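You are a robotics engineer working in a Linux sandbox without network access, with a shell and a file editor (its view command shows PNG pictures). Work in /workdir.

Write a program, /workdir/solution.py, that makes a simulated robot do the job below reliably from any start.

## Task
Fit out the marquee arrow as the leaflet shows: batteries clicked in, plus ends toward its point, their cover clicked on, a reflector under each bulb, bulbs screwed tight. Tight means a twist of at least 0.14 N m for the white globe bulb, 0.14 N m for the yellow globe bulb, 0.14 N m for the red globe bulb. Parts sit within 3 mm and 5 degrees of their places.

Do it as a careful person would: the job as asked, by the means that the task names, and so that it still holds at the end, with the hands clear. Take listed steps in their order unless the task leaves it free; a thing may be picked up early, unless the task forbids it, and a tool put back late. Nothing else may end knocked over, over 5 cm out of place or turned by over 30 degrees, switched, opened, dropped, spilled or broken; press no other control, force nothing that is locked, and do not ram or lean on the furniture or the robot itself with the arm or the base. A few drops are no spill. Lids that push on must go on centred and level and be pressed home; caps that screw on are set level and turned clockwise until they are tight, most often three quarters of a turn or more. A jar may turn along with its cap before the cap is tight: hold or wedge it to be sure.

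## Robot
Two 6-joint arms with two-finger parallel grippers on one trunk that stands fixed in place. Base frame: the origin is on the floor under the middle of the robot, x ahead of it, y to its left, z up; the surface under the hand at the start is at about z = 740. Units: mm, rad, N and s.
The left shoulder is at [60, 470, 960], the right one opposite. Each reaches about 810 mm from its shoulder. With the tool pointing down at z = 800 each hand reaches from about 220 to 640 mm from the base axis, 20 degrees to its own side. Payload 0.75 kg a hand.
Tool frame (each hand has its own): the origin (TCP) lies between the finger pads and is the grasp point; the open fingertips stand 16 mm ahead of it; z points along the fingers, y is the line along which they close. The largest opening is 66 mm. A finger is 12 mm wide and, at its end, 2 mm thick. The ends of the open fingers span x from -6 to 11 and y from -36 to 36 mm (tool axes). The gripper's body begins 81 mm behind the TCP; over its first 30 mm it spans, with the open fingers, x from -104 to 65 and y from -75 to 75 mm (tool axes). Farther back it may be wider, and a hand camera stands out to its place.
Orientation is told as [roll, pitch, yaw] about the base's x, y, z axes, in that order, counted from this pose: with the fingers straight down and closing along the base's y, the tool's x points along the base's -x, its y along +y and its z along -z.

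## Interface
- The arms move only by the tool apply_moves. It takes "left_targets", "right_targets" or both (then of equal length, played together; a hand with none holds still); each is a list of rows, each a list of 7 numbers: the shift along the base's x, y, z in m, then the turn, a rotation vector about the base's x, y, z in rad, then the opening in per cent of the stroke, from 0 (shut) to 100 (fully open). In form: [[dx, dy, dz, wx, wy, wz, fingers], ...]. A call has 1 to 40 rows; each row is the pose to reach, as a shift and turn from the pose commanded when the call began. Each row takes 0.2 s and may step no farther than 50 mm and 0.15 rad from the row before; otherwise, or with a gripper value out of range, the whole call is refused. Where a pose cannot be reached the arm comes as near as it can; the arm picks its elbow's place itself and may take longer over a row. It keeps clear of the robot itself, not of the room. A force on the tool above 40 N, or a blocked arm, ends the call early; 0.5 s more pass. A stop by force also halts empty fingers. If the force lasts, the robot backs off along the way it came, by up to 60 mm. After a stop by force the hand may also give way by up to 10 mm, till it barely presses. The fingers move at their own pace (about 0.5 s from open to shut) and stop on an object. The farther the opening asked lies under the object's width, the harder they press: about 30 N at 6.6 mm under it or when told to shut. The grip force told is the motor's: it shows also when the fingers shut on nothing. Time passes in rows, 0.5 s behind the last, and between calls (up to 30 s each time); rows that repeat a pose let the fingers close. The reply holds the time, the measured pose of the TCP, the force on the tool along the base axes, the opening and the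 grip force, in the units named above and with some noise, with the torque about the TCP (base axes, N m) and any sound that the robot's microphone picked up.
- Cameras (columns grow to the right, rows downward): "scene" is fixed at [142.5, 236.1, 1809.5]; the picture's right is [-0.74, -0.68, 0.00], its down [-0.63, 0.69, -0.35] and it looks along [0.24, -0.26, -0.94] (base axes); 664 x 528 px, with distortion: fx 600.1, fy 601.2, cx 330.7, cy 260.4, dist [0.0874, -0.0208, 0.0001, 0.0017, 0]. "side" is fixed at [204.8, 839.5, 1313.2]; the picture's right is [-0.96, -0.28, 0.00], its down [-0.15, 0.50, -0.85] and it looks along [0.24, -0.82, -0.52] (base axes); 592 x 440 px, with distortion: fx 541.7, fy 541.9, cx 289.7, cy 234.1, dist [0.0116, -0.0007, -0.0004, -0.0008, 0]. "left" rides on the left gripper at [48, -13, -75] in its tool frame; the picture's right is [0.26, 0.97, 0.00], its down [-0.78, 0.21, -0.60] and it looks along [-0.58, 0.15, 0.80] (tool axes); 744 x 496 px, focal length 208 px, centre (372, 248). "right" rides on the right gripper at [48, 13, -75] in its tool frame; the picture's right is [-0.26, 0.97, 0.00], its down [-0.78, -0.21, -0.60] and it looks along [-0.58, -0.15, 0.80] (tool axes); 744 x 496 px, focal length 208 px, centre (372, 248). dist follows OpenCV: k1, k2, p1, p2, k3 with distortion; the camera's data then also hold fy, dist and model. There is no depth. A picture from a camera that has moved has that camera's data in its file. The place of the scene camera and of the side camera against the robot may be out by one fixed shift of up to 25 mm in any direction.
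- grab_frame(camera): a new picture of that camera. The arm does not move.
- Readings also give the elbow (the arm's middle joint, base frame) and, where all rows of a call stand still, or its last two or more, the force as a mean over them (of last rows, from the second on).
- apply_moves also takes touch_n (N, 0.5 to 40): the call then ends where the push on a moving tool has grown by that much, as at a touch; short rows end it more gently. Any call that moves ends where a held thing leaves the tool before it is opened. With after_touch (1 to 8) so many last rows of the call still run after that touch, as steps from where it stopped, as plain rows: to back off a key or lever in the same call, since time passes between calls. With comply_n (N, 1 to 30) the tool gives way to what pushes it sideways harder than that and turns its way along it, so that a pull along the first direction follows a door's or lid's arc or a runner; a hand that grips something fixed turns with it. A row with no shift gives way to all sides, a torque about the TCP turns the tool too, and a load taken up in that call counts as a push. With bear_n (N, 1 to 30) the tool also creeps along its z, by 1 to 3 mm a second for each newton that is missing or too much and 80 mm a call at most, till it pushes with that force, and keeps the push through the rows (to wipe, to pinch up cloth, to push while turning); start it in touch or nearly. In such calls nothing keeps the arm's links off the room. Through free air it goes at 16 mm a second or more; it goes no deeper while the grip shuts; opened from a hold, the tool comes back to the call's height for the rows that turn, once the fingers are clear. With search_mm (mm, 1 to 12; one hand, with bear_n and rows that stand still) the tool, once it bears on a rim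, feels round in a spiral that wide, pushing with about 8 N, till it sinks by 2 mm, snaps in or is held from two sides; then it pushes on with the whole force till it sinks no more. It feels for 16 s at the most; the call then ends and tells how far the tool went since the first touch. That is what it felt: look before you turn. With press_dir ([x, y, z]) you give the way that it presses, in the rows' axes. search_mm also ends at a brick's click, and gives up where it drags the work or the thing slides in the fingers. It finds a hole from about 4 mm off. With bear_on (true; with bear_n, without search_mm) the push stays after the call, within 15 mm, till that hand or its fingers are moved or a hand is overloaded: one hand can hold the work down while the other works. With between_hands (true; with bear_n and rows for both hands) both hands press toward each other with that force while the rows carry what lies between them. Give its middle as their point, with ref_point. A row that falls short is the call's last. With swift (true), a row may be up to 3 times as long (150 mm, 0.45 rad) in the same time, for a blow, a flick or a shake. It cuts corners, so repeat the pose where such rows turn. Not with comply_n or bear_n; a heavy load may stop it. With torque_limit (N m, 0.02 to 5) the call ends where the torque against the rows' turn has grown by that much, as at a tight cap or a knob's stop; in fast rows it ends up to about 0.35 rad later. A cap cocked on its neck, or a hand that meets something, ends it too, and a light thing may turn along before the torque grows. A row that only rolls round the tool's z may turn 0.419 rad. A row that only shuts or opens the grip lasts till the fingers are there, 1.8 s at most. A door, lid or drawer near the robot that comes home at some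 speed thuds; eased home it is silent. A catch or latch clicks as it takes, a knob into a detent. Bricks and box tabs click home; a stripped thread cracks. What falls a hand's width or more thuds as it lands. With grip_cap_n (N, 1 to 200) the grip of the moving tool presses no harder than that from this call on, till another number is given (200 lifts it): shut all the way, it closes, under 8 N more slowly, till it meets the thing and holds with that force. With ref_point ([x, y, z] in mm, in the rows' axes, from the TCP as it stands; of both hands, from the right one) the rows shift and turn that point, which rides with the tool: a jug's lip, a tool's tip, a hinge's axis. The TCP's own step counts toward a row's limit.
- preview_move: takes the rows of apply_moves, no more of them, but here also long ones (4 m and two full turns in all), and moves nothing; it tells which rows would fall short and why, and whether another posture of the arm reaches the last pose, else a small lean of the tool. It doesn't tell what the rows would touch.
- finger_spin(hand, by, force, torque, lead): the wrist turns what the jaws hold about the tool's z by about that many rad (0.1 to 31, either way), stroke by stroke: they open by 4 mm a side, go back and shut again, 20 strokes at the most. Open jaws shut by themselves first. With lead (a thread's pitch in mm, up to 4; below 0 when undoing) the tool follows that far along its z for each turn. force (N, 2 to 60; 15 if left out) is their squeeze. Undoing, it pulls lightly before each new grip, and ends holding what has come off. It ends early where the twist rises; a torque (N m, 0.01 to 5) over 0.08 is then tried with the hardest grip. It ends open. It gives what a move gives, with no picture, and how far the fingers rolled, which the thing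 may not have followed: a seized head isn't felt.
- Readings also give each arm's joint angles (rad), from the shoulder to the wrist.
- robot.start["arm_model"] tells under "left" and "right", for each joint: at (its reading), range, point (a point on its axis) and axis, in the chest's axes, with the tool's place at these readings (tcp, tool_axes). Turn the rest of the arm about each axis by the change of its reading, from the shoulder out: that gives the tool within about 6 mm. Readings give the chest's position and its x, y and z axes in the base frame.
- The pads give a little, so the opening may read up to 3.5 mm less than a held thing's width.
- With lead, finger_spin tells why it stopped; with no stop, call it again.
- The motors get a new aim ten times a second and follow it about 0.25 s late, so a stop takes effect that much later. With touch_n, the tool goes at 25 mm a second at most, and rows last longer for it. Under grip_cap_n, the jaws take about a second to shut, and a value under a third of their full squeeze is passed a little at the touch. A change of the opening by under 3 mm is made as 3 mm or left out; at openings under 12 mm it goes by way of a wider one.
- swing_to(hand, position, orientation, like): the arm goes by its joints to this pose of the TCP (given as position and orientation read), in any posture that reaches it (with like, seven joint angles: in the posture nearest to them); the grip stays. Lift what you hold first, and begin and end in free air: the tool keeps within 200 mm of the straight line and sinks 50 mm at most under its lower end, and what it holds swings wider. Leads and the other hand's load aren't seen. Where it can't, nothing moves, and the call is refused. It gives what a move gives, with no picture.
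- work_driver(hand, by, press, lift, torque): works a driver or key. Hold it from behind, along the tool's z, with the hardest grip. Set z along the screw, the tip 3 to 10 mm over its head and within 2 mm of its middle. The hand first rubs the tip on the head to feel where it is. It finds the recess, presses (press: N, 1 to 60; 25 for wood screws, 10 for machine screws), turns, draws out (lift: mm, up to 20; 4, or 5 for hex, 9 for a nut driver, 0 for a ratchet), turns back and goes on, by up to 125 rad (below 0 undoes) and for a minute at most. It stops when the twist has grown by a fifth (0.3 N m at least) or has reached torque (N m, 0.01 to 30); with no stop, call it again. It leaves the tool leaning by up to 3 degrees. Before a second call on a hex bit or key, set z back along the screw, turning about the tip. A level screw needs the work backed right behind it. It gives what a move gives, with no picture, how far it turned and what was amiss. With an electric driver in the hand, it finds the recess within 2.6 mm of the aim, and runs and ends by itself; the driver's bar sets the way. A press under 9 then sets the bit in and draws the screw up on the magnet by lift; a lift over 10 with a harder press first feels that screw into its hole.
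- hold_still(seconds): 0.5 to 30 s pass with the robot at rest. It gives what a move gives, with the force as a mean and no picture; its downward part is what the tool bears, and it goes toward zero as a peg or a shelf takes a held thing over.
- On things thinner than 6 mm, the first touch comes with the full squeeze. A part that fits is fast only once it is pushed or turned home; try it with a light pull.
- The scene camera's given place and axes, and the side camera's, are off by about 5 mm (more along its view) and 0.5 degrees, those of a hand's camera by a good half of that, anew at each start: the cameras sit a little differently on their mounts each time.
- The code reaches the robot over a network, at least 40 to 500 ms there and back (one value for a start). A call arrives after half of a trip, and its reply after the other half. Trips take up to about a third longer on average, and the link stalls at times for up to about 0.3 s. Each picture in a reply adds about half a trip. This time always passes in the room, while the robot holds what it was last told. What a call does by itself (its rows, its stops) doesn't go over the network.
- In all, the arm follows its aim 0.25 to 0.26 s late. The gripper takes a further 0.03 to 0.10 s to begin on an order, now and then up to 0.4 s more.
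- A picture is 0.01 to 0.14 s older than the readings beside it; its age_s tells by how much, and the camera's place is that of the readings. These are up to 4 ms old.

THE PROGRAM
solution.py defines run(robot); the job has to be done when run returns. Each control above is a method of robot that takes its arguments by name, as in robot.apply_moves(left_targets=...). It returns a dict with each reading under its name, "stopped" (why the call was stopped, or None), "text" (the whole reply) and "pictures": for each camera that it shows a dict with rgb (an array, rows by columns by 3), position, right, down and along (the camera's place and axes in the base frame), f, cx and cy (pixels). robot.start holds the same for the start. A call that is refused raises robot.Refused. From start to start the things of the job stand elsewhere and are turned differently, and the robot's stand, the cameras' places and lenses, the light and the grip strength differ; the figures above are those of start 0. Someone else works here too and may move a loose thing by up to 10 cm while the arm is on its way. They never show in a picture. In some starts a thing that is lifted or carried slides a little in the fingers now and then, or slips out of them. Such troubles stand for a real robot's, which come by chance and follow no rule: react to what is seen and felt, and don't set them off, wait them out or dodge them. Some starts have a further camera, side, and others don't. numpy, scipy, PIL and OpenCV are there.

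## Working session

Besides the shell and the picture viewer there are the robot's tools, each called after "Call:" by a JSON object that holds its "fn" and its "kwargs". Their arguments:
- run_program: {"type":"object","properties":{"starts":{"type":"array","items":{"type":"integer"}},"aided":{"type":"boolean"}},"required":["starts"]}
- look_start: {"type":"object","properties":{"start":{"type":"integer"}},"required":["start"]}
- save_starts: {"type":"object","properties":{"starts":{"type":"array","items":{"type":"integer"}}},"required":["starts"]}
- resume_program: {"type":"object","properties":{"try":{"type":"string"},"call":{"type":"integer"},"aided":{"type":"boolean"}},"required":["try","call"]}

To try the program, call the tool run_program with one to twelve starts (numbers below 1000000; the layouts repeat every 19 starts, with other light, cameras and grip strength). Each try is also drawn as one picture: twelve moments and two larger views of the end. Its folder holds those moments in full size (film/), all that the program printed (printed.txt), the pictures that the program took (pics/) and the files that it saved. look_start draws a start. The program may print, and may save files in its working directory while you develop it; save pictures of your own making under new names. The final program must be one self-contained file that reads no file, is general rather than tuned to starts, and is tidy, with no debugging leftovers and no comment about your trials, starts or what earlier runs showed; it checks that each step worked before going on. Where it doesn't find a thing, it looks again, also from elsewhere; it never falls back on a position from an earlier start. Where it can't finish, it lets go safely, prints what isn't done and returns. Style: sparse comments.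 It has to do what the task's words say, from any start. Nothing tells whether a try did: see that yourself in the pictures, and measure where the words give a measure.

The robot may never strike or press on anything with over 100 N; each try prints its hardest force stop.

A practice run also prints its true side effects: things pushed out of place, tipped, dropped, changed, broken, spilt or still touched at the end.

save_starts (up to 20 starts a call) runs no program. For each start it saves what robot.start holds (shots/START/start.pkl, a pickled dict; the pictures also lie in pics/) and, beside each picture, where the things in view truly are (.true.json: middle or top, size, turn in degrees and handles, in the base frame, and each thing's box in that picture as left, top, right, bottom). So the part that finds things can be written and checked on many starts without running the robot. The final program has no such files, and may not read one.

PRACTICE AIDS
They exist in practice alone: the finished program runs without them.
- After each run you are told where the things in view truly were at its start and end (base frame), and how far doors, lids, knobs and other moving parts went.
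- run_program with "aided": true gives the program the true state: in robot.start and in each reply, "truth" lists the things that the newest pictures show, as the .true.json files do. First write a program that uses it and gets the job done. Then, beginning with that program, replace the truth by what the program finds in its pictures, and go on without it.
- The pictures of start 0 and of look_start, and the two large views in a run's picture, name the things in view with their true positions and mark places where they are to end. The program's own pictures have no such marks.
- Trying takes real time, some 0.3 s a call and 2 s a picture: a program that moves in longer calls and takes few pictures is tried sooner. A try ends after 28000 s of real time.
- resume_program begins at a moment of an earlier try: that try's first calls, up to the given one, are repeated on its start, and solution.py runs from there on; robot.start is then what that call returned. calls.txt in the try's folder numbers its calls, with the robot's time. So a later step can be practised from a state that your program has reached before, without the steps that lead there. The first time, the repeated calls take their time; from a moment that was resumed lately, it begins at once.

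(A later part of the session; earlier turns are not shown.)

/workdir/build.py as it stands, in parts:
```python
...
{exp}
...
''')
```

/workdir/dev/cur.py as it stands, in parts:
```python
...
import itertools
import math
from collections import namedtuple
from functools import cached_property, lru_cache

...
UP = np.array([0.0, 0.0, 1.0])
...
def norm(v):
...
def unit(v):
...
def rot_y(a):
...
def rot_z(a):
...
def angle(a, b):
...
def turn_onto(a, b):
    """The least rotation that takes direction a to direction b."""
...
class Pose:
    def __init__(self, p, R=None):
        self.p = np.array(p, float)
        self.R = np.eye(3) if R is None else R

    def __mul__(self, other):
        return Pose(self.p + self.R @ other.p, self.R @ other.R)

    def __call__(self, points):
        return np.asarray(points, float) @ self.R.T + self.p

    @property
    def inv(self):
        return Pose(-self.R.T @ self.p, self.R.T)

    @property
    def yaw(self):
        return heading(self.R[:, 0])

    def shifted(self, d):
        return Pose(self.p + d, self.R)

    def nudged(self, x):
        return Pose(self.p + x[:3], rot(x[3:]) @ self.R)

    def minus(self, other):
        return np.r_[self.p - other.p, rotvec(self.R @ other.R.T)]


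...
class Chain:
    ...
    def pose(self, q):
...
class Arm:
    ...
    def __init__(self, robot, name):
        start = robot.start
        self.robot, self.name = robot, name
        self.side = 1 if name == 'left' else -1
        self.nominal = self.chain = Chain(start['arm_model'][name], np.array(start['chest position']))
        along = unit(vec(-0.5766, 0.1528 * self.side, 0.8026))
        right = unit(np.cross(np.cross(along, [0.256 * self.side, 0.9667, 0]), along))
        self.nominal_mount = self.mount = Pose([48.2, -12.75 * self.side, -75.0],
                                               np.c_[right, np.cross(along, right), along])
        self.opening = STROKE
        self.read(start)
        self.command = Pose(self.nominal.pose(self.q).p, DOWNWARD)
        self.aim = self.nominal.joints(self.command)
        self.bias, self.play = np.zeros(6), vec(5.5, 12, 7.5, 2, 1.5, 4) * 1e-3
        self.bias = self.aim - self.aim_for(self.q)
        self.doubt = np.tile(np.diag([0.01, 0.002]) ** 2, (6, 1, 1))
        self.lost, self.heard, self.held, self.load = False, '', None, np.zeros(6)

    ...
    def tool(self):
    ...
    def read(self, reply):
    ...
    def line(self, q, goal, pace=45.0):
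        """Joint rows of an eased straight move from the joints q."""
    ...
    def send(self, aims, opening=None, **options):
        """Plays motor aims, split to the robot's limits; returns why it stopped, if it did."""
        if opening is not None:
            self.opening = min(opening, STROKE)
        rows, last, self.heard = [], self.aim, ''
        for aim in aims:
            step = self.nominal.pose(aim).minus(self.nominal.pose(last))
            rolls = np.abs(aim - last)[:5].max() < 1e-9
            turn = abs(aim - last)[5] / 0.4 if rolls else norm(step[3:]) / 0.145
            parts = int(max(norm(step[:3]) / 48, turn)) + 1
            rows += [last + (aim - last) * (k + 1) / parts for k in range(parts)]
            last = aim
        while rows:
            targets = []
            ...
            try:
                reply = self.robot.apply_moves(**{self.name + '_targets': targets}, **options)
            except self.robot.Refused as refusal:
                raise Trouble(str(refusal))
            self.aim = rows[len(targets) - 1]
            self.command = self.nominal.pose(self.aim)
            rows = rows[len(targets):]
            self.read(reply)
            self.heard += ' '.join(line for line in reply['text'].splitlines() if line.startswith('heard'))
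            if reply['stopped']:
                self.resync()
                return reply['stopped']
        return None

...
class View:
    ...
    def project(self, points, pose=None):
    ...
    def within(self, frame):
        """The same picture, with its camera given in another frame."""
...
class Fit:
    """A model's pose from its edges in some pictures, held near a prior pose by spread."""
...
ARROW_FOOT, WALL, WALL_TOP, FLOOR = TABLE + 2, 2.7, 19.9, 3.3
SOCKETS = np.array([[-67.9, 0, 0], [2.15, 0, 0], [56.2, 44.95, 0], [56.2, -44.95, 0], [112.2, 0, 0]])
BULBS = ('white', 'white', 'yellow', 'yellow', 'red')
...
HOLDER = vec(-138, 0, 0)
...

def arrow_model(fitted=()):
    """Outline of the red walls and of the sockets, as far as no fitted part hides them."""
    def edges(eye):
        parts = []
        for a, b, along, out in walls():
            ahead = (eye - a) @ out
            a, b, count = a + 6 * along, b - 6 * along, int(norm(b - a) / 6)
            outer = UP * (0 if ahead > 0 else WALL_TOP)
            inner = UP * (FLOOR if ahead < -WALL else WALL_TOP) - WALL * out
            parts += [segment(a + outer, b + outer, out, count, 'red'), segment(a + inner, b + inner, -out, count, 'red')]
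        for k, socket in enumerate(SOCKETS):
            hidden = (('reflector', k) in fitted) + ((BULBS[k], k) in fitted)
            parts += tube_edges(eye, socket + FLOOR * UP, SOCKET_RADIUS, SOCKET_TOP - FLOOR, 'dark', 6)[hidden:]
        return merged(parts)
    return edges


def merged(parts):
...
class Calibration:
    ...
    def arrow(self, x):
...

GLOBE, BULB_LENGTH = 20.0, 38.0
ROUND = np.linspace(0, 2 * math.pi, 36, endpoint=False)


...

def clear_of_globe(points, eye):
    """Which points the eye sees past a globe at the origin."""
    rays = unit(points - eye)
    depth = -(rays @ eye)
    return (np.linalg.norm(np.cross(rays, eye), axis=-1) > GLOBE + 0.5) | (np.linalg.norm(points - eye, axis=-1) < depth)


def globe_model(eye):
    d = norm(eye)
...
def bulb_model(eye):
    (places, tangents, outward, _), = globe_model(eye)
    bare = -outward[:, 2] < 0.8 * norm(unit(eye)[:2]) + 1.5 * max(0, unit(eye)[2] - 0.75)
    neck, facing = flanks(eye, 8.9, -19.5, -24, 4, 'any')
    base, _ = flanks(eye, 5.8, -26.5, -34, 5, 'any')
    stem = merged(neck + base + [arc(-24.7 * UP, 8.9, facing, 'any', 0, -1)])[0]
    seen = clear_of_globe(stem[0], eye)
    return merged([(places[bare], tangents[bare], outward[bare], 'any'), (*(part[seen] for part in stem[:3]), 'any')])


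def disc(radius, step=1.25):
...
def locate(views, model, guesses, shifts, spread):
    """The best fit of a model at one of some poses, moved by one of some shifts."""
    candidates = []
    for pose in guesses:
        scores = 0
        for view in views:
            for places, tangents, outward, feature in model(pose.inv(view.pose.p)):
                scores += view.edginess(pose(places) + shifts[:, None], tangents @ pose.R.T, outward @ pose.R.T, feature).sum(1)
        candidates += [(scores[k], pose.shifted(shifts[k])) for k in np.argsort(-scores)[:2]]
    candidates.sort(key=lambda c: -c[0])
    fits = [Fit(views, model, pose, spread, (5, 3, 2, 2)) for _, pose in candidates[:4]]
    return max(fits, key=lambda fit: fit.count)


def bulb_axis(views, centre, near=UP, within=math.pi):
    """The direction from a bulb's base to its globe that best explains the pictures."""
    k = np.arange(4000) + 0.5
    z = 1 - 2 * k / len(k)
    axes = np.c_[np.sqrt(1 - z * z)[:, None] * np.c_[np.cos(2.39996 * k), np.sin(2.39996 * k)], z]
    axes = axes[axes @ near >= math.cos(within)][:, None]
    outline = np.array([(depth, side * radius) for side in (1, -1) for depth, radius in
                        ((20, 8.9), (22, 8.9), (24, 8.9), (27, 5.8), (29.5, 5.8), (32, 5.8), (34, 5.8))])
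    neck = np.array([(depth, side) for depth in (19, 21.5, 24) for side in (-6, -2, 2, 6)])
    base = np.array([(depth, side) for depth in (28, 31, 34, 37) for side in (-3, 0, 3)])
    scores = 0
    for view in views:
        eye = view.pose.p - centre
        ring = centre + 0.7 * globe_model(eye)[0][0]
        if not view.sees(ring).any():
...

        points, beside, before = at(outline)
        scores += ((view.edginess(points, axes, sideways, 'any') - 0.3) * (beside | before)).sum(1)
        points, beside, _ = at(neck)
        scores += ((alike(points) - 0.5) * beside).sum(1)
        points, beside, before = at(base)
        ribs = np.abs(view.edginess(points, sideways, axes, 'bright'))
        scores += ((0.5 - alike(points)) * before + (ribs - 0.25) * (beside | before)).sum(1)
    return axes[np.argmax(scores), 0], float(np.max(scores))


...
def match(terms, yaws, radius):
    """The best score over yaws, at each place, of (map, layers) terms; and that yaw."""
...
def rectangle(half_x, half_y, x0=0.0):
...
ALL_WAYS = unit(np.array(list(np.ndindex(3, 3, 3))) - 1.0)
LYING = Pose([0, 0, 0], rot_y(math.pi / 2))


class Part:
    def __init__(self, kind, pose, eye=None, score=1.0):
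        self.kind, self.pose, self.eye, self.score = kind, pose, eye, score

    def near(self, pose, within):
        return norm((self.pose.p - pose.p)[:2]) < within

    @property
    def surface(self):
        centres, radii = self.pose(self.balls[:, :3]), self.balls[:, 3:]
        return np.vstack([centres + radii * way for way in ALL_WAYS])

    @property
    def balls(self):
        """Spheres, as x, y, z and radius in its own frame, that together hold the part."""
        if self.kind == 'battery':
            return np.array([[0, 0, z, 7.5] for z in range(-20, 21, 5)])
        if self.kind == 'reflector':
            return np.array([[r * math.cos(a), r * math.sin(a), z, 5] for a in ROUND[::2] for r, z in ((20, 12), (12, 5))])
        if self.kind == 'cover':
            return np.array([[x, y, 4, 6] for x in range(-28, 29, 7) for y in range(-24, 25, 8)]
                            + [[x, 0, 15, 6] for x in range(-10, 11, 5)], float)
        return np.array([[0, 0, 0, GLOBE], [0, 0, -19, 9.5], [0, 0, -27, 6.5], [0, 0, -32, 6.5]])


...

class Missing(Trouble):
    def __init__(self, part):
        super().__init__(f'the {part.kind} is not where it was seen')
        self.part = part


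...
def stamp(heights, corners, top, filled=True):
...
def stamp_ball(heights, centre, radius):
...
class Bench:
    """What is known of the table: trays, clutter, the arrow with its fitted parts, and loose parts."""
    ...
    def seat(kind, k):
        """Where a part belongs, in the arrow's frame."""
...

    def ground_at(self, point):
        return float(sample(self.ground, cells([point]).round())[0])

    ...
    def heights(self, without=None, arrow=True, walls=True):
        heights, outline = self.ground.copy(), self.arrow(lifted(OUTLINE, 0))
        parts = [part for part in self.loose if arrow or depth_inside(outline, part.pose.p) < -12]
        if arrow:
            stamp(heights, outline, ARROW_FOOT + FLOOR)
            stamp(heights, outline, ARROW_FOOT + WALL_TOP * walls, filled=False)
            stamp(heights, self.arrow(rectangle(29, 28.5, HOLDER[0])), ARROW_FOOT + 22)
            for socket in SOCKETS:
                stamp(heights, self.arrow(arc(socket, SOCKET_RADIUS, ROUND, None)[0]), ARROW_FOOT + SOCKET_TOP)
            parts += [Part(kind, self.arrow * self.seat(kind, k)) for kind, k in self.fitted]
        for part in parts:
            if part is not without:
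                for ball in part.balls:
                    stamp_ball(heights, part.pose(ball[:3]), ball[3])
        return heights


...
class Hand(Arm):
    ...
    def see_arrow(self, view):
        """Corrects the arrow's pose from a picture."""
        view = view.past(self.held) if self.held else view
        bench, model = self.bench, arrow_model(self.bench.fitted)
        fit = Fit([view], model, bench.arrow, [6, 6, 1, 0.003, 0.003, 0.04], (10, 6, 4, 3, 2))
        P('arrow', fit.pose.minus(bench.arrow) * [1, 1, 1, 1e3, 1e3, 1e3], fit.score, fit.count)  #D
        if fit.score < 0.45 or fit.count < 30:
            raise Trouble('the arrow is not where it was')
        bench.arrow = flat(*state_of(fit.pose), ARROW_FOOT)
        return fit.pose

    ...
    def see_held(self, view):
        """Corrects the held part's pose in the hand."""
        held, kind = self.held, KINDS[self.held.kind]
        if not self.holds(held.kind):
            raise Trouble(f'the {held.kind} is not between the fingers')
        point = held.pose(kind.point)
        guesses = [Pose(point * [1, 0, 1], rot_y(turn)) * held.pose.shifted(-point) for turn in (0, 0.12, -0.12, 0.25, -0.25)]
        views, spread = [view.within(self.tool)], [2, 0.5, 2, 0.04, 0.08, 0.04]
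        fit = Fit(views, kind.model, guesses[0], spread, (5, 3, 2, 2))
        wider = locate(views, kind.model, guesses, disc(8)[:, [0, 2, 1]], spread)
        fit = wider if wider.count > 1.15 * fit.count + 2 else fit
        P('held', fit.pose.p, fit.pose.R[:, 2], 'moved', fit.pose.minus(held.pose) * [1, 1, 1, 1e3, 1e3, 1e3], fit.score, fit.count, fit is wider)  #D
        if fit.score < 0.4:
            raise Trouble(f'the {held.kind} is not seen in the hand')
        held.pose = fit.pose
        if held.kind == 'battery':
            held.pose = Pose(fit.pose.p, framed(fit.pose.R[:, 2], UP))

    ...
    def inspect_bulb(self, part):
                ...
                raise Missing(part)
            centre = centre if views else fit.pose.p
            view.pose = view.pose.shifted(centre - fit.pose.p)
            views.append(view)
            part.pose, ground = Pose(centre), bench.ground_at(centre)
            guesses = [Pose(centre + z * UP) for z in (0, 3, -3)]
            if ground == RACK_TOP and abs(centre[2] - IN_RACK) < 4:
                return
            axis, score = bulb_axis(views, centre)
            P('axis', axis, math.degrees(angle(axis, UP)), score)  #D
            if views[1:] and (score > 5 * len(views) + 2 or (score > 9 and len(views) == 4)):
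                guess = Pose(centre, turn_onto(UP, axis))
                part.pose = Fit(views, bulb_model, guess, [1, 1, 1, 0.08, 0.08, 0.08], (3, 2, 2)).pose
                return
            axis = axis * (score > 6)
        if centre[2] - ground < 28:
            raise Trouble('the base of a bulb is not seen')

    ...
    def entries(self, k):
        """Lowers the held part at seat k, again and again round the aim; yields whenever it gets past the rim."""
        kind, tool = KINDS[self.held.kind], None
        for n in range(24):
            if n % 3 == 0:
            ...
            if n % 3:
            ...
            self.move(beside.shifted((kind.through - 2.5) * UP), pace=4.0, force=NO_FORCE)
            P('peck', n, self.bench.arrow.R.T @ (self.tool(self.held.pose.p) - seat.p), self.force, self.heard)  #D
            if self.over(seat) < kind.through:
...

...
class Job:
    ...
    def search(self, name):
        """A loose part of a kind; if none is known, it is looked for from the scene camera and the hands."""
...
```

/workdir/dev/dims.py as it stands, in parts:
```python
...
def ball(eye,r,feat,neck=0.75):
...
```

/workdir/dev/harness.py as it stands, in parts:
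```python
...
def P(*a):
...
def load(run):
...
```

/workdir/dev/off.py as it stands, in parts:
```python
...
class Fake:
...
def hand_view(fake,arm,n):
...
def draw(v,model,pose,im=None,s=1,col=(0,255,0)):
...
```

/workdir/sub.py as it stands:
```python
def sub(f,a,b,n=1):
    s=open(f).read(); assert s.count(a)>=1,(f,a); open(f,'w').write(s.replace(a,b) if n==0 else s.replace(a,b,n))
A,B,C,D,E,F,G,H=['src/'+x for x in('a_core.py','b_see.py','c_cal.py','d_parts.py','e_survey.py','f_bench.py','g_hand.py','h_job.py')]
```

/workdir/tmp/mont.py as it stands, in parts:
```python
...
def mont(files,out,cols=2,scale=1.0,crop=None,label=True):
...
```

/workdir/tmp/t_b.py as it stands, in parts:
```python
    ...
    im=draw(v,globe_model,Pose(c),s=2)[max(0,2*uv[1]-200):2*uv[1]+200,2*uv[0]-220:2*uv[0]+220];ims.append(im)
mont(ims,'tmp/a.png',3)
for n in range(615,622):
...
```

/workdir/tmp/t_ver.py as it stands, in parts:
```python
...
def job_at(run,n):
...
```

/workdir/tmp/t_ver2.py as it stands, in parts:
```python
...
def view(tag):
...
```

```bash
cd /workdir && cp -r src tmp/src_025 && cat > tmp/ed.py <<'E'
from sub import *
# occlusion
sub(B,'''def arrow_model(fitted=()):
    """Outline of the red walls and of the sockets, as far as no fitted part hides them."""
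    def edges(eye):
''','''def in_sight(points, eye, balls):
    """Which points the eye sees past some balls, each given as x, y, z and radius."""
    centres = balls[:, :3] - eye
    depth = unit(points - eye) @ centres.T
    crossed = (centres ** 2).sum(1) - depth ** 2 < (balls[:, 3] + 0.5) ** 2
    return ~(crossed & (depth > 0) & (depth < np.linalg.norm(points - eye, axis=-1)[..., None])).any(-1)


def visible(edge, eye, balls):
    seen = in_sight(edge[0], eye, balls)
    return *(column[seen] for column in edge[:3]), edge[3]


def arrow_model(fitted=()):
    """Outline of the red walls and of the sockets, as far as no fitted part hides them."""
    balls = np.vstack([np.zeros((0, 4))] + [Part(kind, Bench.seat(kind, k)).balls for kind, k in fitted])

    def edges(eye):
''')
sub(B,'''        for k, socket in enumerate(SOCKETS):
            hidden =''','''        parts = [visible(merged(parts)[0], eye, balls)]
        for k, socket in enumerate(SOCKETS):
            hidden =''')
sub(D,'''def clear_of_globe(points, eye):
    """Which points the eye sees past a globe at the origin."""
    rays = unit(points - eye)
    depth = -(rays @ eye)
    return (np.linalg.norm(np.cross(rays, eye), axis=-1) > GLOBE + 0.5) | (np.linalg.norm(points - eye, axis=-1) < depth)


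''','')
sub(D,"GLOBE, BULB_LENGTH = 20.0, 38.0\n","GLOBE, BULB_LENGTH = 20.0, 38.0\nGLOBE_BALL = np.array([[0, 0, 0, GLOBE]])\n")
sub(D,'''    seen = clear_of_globe(stem[0], eye)
    return merged([(places[bare], tangents[bare], outward[bare], 'any'), (*(part[seen] for part in stem[:3]), 'any')])
''','''    return merged([(places[bare], tangents[bare], outward[bare], 'any'), visible(stem, eye, GLOBE_BALL)])
''')
sub(D,"clear_of_globe(points, eye)","in_sight(points, eye, GLOBE_BALL)")
sub(D,'''def bulb_axis(views, centre, near=UP, within=math.pi):
    """The direction from a bulb's base to its globe that best explains the pictures."""
''','''def bulb_axis(views, centre, expected=UP, trust=0.0):
    """The direction from a bulb's base to its globe that best explains the pictures, and its score."""
''')
sub(D,"    axes = axes[axes @ near >= math.cos(within)][:, None]\n","    axes = np.vstack([expected, axes])[:, None]\n")
sub(D,"    scores = 0\n    for view in views:\n        eye = view.pose.p - centre","    scores = -trust * (np.arccos(np.clip(axes[:, 0] @ expected, -1, 1)) + 0.5 * (np.arange(len(axes)) > 0))\n    for view in views:\n        eye = view.pose.p - centre")
# Part.balls in the outer frame
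sub(E if 'class Part' in open(E).read() else F,'''        centres, radii = self.pose(self.balls[:, :3]), self.balls[:, 3:]
        return np.vstack([centres + radii * way for way in ALL_WAYS])

    @property
    def balls(self):
        """Spheres, as x, y, z and radius in its own frame, that together hold the part."""
        if self.kind == 'battery':
            return np.array([[0, 0, z, 7.5] for z in range(-20, 21, 5)])
        if self.kind == 'reflector':
            return np.array([[r * math.cos(a), r * math.sin(a), z, 5] for a in ROUND[::2] for r, z in ((20, 12), (12, 5))])
        if self.kind == 'cover':
            return np.array([[x, y, 4, 6] for x in range(-28, 29, 7) for y in range(-24, 25, 8)]
                            + [[x, 0, 15, 6] for x in range(-10, 11, 5)], float)
        return np.array([[0, 0, 0, GLOBE], [0, 0, -19, 9.5], [0, 0, -27, 6.5], [0, 0, -32, 6.5]])
''','''        balls = self.balls
        return np.vstack([balls[:, :3] + balls[:, 3:] * way for way in ALL_WAYS])

    @property
    def balls(self):
        balls = np.array(BALLS[self.kind], float)
        return np.c_[self.pose(balls[:, :3]), balls[:, 3]]
''')
f=E if 'class Part' in open(E).read() else F
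sub(f,'''LYING = Pose([0, 0, 0], rot_y(math.pi / 2))
''','''LYING = Pose([0, 0, 0], rot_y(math.pi / 2))
# Balls, as x, y, z and radius in its own frame, that together hold a part.
BALLS = {'battery': [[0, 0, z, 7.5] for z in range(-20, 21, 5)],
         'reflector': [[r * math.cos(a), r * math.sin(a), z, 5] for a in ROUND[::2] for r, z in ((20, 12), (12, 5))],
         'cover': ([[x, y, 4, 6] for x in range(-28, 29, 7) for y in range(-24, 25, 8)]
                   + [[x, 0, 15, 6] for x in range(-10, 11, 5)]),
         **dict.fromkeys(BULBS, [[0, 0, 0, GLOBE], [0, 0, -19, 9.5], [0, 0, -27, 6.5], [0, 0, -32, 6.5]])}
''')
sub(f,"stamp_ball(heights, part.pose(ball[:3]), ball[3])","stamp_ball(heights, ball[:3], ball[3])")
sub(f,"            stamp(heights, self.arrow(rectangle(29, 28.5, HOLDER[0])), ARROW_FOOT + 22)\n",
"""            for half, middle, top in ((29, 0, 8), (8, -21, 22), (8, 21, 22)):
                stamp(heights, self.arrow(rectangle(half, 28.5, HOLDER[0] + middle)), ARROW_FOOT + top)
""")
sub(f,'''    def ground_at(self, point):''','''    @property
    def filled(self):
        """The seats that have a part in them, home or not."""
        return self.fitted | ({self.begun} - {None})

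    def ground_at(self, point):''')
sub(f,'''class Missing(Trouble):
    def __init__(self, part):
        super().__init__(f'the {part.kind} is not where it was seen')
''','''class Missing(Trouble):
    def __init__(self, part, complaint='is not where it was seen'):
        super().__init__(f'the {part.kind} {complaint}')
''')
# core: clicks
sub(A,"self.lost, self.heard, self.held, self.load = False, '', None, np.zeros(6)","self.lost, self.clicked, self.held, self.load = False, False, None, np.zeros(6)")
sub(A,"        rows, last, self.heard = [], self.aim, ''\n","        rows, last = [], self.aim\n")
sub(A,"            self.heard += ' '.join(line for line in reply['text'].splitlines() if line.startswith('heard'))\n","            self.clicked |= bool(re.search('heard.*(snap|click)', reply['text']))\n")
sub(A,"import math\n","import math\nimport re\n")
sub(G,", self.heard)  #D",")  #D",0)
# see_arrow
sub(G,'''        bench, model = self.bench, arrow_model(self.bench.fitted)
        fit = Fit([view], model, bench.arrow, [6, 6, 1, 0.003, 0.003, 0.04], (10, 6, 4, 3, 2))
''','''        bench, model, spread = self.bench, arrow_model(self.bench.filled), [6, 6, 1, 0.003, 0.003, 0.04]
        fit = Fit([view], model, bench.arrow, spread, (10, 6, 4, 3, 2))
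        if fit.score < 0.55:
            P('arrow weak', fit.score, fit.count)  #D
            pivot = Pose(self.tool.p)
            guesses = [pivot * Pose([x, y, 0], rot_z(turn)) * pivot.inv * bench.arrow
                       for x, y in itertools.product((-9, 0, 9), repeat=2) for turn in (-0.08, 0, 0.08)]
            fits = [Fit([view], model, guess, spread, (18, 12, 8, 5, 3, 2)) for guess in guesses]
            fit = max([fit] + fits, key=lambda fit: fit.count)
''')
# see_held
sub(G,'''        guesses = [Pose(point * [1, 0, 1], rot_y(turn)) * held.pose.shifted(-point) for turn in (0, 0.12, -0.12, 0.25, -0.25)]
        views, spread = [view.within(self.tool)], [2, 0.5, 2, 0.04, 0.08, 0.04]
        fit = Fit(views, kind.model, guesses[0], spread, (5, 3, 2, 2))
        wider = locate(views, kind.model, guesses, disc(8)[:, [0, 2, 1]], spread)
        fit = wider if wider.count > 1.15 * fit.count + 2 else fit
''','''        guesses = [Pose(point * [1, 0, 1], rot_y(turn)) * held.pose.shifted(-point) for turn in (0, 0.12, -0.12, 0.25, -0.25, 0.4, -0.4)]
        views, slides, spread = [view.within(self.tool)], disc(8)[:, [0, 2, 1]], [2, 0.5, 2, 0.04, 0.08, 0.04]
        if held.kind in BULBS:
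            centre, before = locate(views, globe_model, guesses[:1], slides, spread).pose.p, held.pose.R[:, 2]
            axis, _ = bulb_axis(views, centre, before, trust=6)
            fit = wider = Fit(views, bulb_model, Pose(centre, turn_onto(before, axis) @ held.pose.R), spread, (3, 2, 2))
        else:
            fit = Fit(views, kind.model, guesses[0], spread, (5, 3, 2, 2))
            wider = locate(views, kind.model, guesses, slides, spread)
            fit = wider if wider.count > 1.15 * fit.count + 2 else fit
''')
E
python3 tmp/ed.py && python3 build.py - && cat > tmp/t_held.py <<'E'
from t_ver import *
import re,sys
for run in sys.argv[1:]:
    L=load(run);F=Fake(L);tr=open(f'runs/{run}/trace.txt').read().split('\n');kind=None;out=[]
    J=job_at(run,99999);h=J.hands[1];prev=None
    for l in tr:
        m=re.search(r"checkpoint \('(\w+)'",l)
        if m: kind=m.group(1)
        m=re.match(r'\[(\d+)\] grasp .*axis in hand \[([^\]]*)\]',l)
        if m: prev=Pose([0,0,5],turn_onto(UP,unit(np.array(m.group(2).split(),float))+1e-6))
        m=re.match(r'\[(\d+)\] held \[([^\]]*)\] \[([^\]]*)\]',l)
        if m and kind in BULBS:
            n=int(m.group(1))
            if L[n]['kw']['camera']!='right': continue
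            v=hand_view(F,h,n);T=L[n]['r']['truth'];T=T['things'] if isinstance(T,dict) else T
            T=[t for t in T if 'globe' in t['name']]
            t=min(T,key=lambda t:norm(np.array(t['centre'])-h.tool.p))
            h.held=Part(kind,prev)
            try: h.see_held(v)
            except Trouble as e: print(e)
            old=unit(np.array(m.group(3).split(),float));new=h.held.pose.R[:,2]
            tilt=lambda a:math.degrees(angle(h.tool.R@a,UP))
            out.append('%d:%.0f/%.0f/%.0f%s'%(n,t['tilt'],tilt(old),tilt(new),'*%.0f'%math.degrees(angle(new,prev.R[:,2])) if angle(new,prev.R[:,2])>0.1 else ''))
            prev=h.held.pose
    print(run,' '.join(out))
E
time ./py tmp/t_held.py 025_start19 025_start26 025_start28 025_start29 025_start33
```

```text
025_start19 346:1/0/0 349:1/0/0 351:1/0/0 424:0/0/0 427:0/1/1 429:1/0/0 491:2/0/0 494:3/1/1 496:3/0/0 555:1/0/0 558:1/0/0 560:1/1/1 627:69/83/83 645:69/68/68 648:1/1/11*10 650:1/1/10
the red is not seen in the hand
025_start26 350:69/70/70 352:1/1/2 355:3/4/3 358:2/0/0 360:2/1/1 418:1/0/0 421:1/0/0 423:1/0/0 483:0/0/0 486:1/0/0 488:1/0/0 547:0/0/0 550:1/0/0 552:0/0/0 613:69/70/70 615:1/1/11*11 617:0/1/13 620:1/1/13 625:0/0/4*11 627:0/1/4
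025_start28 357:4/0/0 360:5/1/1 362:4/0/0 441:1/0/0 444:3/1/1 446:2/0/1 518:1/1/0 521:1/0/1 523:0/1/1 583:0/0/1 586:0/0/1 588:0/0/1 670:69/70/82*13 687:69/69/69 689:1/1/1 692:1/1/43*44 694:1/1/44
025_start29 404:1/14/19*18 407:15/0/29*16 409:15/14/28 413:30/0/39*8 415:29/0/37*8 443:83/84/84*9 463:69/71/70 465:1/2/2 467:1/1/1 525:0/0/0 528:0/1/1 530:0/0/0 603:1/0/1 606:1/1/0 608:1/0/0 676:0/1/1 679:1/1/1 681:0/0/0 781:147/178/146*34
025_start33 387:69/70/70 404:69/70/78*8 406:7/7/12 408:2/2/7 447:8/7/0 449:14/1/7 451:14/0/6 466:14/0/7 482:11/0/7 493:7/0/7 562:0/0/0 565:1/1/1 567:0/0/0 634:1/0/1 637:2/1/1 639:1/0/0
real	0m9.582s
user	0m9.027s
sys	0m0.518s
```

```bash
cd /workdir && cat > tmp/t_held2.py <<'E'
from t_ver import *
import re,sys
ims=[]
for run in sys.argv[1:]:
    L=load(run);F=Fake(L);tr=open(f'runs/{run}/trace.txt').read().split('\n');kind=None;out=[]
    J=job_at(run,99999);h=J.hands[1];prev=None
    for l in tr:
        m=re.search(r"checkpoint \('(\w+)'",l)
        if m: kind=m.group(1)
        m=re.match(r'\[(\d+)\] grasp .*axis in hand \[([^\]]*)\]',l)
        if m: prev=Pose([0,0,5],turn_onto(UP,unit(np.array(m.group(2).split(),float))+1e-6))
        m=re.match(r'\[(\d+)\] held \[([^\]]*)\] \[([^\]]*)\]',l)
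        if m and kind in BULBS:
            n=int(m.group(1))
            if L[n]['kw']['camera']!='right': continue
            v=hand_view(F,h,n);views=[v.within(h.tool)];sp=[2,.5,2,.04,.08,.04]
            c=locate(views,globe_model,[Pose(prev.p*[1,0,1])],disc(8)[:,[0,2,1]],sp).pose.p
            a0,s0=bulb_axis(views,c,prev.R[:,2],1e3);a1,s1=bulb_axis(views,c,prev.R[:,2],3)
            f=Fit(views,bulb_model,Pose(c,prev.R),sp,(3,2,2));prev=f.pose
            if s1>s0+1e-6 or s0<-0.5:
                out.append('%d:%.1f>%.1f/%.0f'%(n,s0,s1,math.degrees(angle(a0,a1))))
                if s1>s0+2.5:
                    im=draw(views[0],bulb_model,f.pose,s=2);draw(views[0],bulb_model,Pose(c,turn_onto(UP,a1)),im,s=2,col=(255,0,255))
                    u=(views[0].project(c)*2).astype(int);im=im[u[1]-190:u[1]+130,u[0]-160:u[0]+160].copy();cv2.putText(im,run[-2:]+':%d'%n,(4,16),0,.6,(0,255,255),2);ims.append(im)
    print(run,' '.join(out))
mont(ims[:15],'tmp/a.png',5)
E
./py tmp/t_held2.py 025_start19 025_start26 025_start28 025_start29 025_start33
```

```text
025_start19 349:-0.0>1.4/36 351:-0.0>1.3/14 424:0.0>0.4/15 427:-0.0>2.8/32 429:0.0>0.4/37 491:0.0>0.5/22 494:-0.0>1.9/30 496:-0.0>0.7/46 555:0.0>1.4/14 558:-0.0>1.5/14 560:0.0>1.5/14 627:-1.1>4.4/11 645:5.0>5.9/5 648:2.0>4.6/9 650:4.8>4.8/0
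025_start26 350:0.3>3.1/54 352:0.9>3.9/5 355:3.2>6.7/5 358:4.8>7.4/4 360:2.9>5.4/4 418:0.0>1.2/17 421:-0.0>1.3/17 423:-0.0>1.2/17 483:0.0>0.7/22 486:-0.0>0.7/31 488:-0.0>0.8/39 547:0.0>1.6/19 550:0.0>1.4/16 552:0.0>1.3/16 615:2.9>4.5/9 617:1.7>4.0/8 620:3.2>4.6/9 625:3.0>5.2/6 627:0.9>3.3/15
025_start28 360:-0.0>1.3/24 362:0.0>0.6/78 441:0.0>0.7/20 444:0.0>1.3/30 446:0.0>1.1/19 518:0.0>1.0/16 521:-0.0>2.0/29 523:-0.0>1.3/16 583:0.0>0.6/28 586:-0.0>1.4/16 588:-0.0>0.7/28 670:1.6>5.2/15 687:3.7>4.0/5 689:0.2>1.9/17 692:0.2>5.7/46 694:0.2>5.2/54
025_start29 404:-0.0>2.6/20 407:-0.0>0.9/20 409:-0.0>1.8/28 413:-0.0>1.5/11 415:-0.0>1.6/12 443:0.7>2.7/5 465:4.0>4.9/2 467:0.0>4.7/3 525:0.0>0.9/24 528:0.0>1.4/17 530:0.0>1.3/17 603:0.0>1.3/14 606:-0.0>2.4/84 608:-0.0>3.6/84 676:0.0>1.1/20 679:0.0>1.2/20 681:0.0>3.1/87 781:-5.7>0.8/35
025_start33 387:1.2>2.3/6 404:2.8>4.8/8 406:4.8>5.0/8 408:1.1>3.3/2 447:0.0>0.6/24 449:-0.0>1.8/34 451:-0.0>1.0/34 466:0.0>1.2/19 482:0.0>1.2/19 493:0.0>1.2/19 562:0.0>0.9/24 565:0.0>1.4/15 567:0.0>1.4/15 634:0.0>1.0/17 637:0.0>1.3/17 639:-0.0>1.1/17
```

```bash
cd /workdir && cat > tmp/ed.py <<'E'
from sub import *
s=open(D).read()
i=s.index('def bulb_axis');j=s.index('    outline = np.array([(depth, side * radius)')
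s=s[:i]+'''def all_directions(count):
    k = np.arange(count) + 0.5
    z = 1 - 2 * k / count
    return np.c_[np.sqrt(1 - z * z)[:, None] * np.c_[np.cos(2.39996 * k), np.sin(2.39996 * k)], z]


AXES = all_directions(4000)


def axis_scores(views, centre, axes=AXES):
    """How well each direction from a bulb's base to its globe explains the pictures; 0 if the base is hidden."""
    axes = axes[:, None]
'''+s[j:]
open(D,'w').write(s)
sub(D,"    scores = -trust * (np.arccos(np.clip(axes[:, 0] @ expected, -1, 1)) + 0.5 * (np.arange(len(axes)) > 0))\n","    scores = np.zeros(len(axes))\n")
sub(D,"    return axes[np.argmax(scores), 0], float(np.max(scores))","    return scores")
sub(G,'''            centre, before = locate(views, globe_model, guesses[:1], slides, spread).pose.p, held.pose.R[:, 2]
            axis, _ = bulb_axis(views, centre, before, trust=6)
            fit = wider = Fit(views, bulb_model, Pose(centre, turn_onto(before, axis) @ held.pose.R), spread, (3, 2, 2))
''','''            centre, axis = locate(views, globe_model, guesses[:1], slides, spread).pose.p, held.pose.R[:, 2]
            if axis_scores(views, centre, axis[None])[0] < -3:
                axis = AXES[np.argmax(axis_scores(views, centre) + 4 * AXES @ axis)]
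            guess = Pose(centre, turn_onto(held.pose.R[:, 2], axis) @ held.pose.R)
            fit = Fit(views, bulb_model, guess, spread, (5, 3, 2, 2))
''')
sub(G,", fit.score, fit.count, fit is wider)  #D",", fit.score, fit.count)  #D")
sub(G,"            axis, score = bulb_axis(views, centre)\n","            scores = axis_scores(views, centre)\n            axis, score = AXES[np.argmax(scores)], scores.max()\n")
E
python3 tmp/ed.py && python3 build.py - && ./py tmp/t_held.py 025_start19 025_start26 025_start28 025_start29 025_start33
cat > tmp/a.py <<'E'
from t_ver import *
for run,n in [('025_start33',651),('025_start33',424),('025_start19',228),('025_start19',661),('025_start19',712),('025_start26',620),('025_start21',150)]:
    L=load(run);F=Fake(L);J=job_at(run,n)
    h=J.hands[L[n]['kw']['camera']=='right'];v=hand_view(F,h,n)
    cur.P=print
    t=time.time()
    try: h.see_arrow(v)
    except Trouble as e: print(e)
    print(time.time()-t)
E
./py tmp/a.py
```

```text
025_start19 346:1/0/0 349:1/0/0 351:1/0/0 424:0/0/0 427:0/1/1 429:1/0/0 491:2/0/0 494:3/1/1 496:3/0/0 555:1/0/0 558:1/0/0 560:1/1/1 627:69/83/83 645:69/68/68 648:1/1/1 650:1/1/1
the red is not seen in the hand
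025_start26 350:69/70/70 352:1/1/1 355:3/4/3 358:2/0/1 360:2/1/1 418:1/0/0 421:1/0/0 423:1/0/0 483:0/0/0 486:1/0/0 488:1/0/0 547:0/0/0 550:1/0/0 552:0/0/0 613:69/70/70 615:1/1/1 617:0/1/1 620:1/1/1 625:0/0/0 627:0/1/1
025_start28 357:4/0/0 360:5/1/1 362:4/0/0 441:1/0/0 444:3/1/1 446:2/0/1 518:1/1/0 521:1/0/1 523:0/1/1 583:0/0/1 586:0/0/1 588:0/0/1 670:69/70/70 687:69/69/69 689:1/1/1 692:1/1/1 694:1/1/2
025_start29 404:1/14/0 407:15/0/14 409:15/14/14 413:30/0/28 415:29/0/28 443:83/84/92 463:69/71/71 465:1/2/1 467:1/1/1 525:0/0/0 528:0/1/1 530:0/0/0 603:1/0/1 606:1/1/0 608:1/0/0 676:0/1/1 679:1/1/1 681:0/0/0 781:147/178/146*34
025_start33 387:69/70/70 404:69/70/69 406:7/7/6 408:2/2/2 447:8/7/0 449:14/1/7 451:14/0/6 466:14/0/7 482:11/0/7 493:7/0/7 562:0/0/0 565:1/1/1 567:0/0/0 634:1/0/1 637:2/1/1 639:1/0/0
arrow [ 0.43 -0.69  0.34  0.12  0.08  3.78] 0.7777777777777778 42
0.015389680862426758
arrow weak 0.49056603773584906 52
arrow [-0.04  0.06 -0.04  0.01 -0.49  0.63] 0.49056603773584906 52
0.49126768112182617
arrow weak 0.29310344827586204 34
arrow [ 0.97 -2.95  0.66 -0.3   0.37  0.45] 0.7368421052631579 84
0.5038585662841797
arrow weak 0.1926605504587156 21
arrow [-3.93 -7.4  -0.36  0.88 -1.66 42.  ] 0.8018867924528302 85
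0.4869720935821533
arrow [ 0.51  1.62 -0.04  0.77 -1.32 -0.56] 0.6397058823529411 87
0.016491174697875977
arrow [-0.18  0.33 -0.51 -2.67  0.17 -0.4 ] 0.78 78
0.016223430633544922
arrow weak 0.20967741935483872 13
arrow [-5.68  3.12 -0.13  0.08 -0.27 36.67] 0.265625 17
the arrow is not where it was
0.398789644241333
```

```bash
cd /workdir && W=170 ./trc 025_start26 | grep -E "^\[(34[0-9]|35[0-9])\] (held|grasp|gripped|near)"; cat > tmp/a.py <<'E'
from t_ver import *
import re
run='025_start26';L=load(run);F=Fake(L);J=job_at(run,99999);h=J.hands[1];cur.P=print
l=[l for l in open(f'runs/{run}/trace.txt') if re.match(r'\[34\d\] grasp',l)][-1]
prev=Pose([0,0,5],turn_onto(UP,unit(np.array(re.search(r'hand \[([^\]]*)',l).group(1).split(),float))))
ims=[]
for n in (350,352,355):
    v=hand_view(F,h,n);h.held=Part('red',prev)
    try: h.see_held(v)
    except Trouble as e: print(e)
    prev=h.held.pose
    w=v.within(h.tool);im=draw(w,bulb_model,prev,s=3);ims.append(im[300:900,800:1400])
mont(ims,'tmp/a.png',3)
E
./py tmp/a.py
```

```text
[343] grasp [558.87 -222.71 760.72] slant 0.68 axis in hand [-0.51 -0.18 -0.84] True
[346] near [-1.04 -0.43 1.59] 0.723 34
[348] gripped 36.5 16.4 [-0.35 -0.01 -1.76]
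[350] held [0.15 0.29 4.54] [-0.5 -0.2 -0.84] moved [-0.91 -0.05 0.96 -7.97 -0.78 4.78] 0.571 20 False
[352] held [0.11 0.49 4.21] [-0.51 -0.19 -0.84] moved [-0.04 0.21 -0.33 8.67 8.43 -5.65] 0.771 27 False
[355] held [-0.04 0.46 4.13] [-0.52 -0.19 -0.83] moved [-0.15 -0.04 -0.08 -5.15 14.53 2.09] 0.714 25 False
[358] held [0.13 0.5 3.86] [-0.51 -0.19 -0.84] moved [0.17 0.04 -0.27 1.5 -9.04 -0.85] 0.8 28 False
held [-1.14  0.22  9.81] [-0.49 -0.18 -0.85] moved [ -1.14   0.22   4.81   3.02 -19.41  -0.75] 0.4411764705882353 15
held [0.27 0.64 4.01] [-0.5  -0.18 -0.85] moved [ 1.42  0.42 -5.8  -3.54  5.2   1.66] 0.8 28
held [0.36 0.65 3.68] [-0.5  -0.18 -0.85] moved [ 0.08  0.01 -0.33 -2.65  2.7   1.35] 0.8055555555555556 29
```

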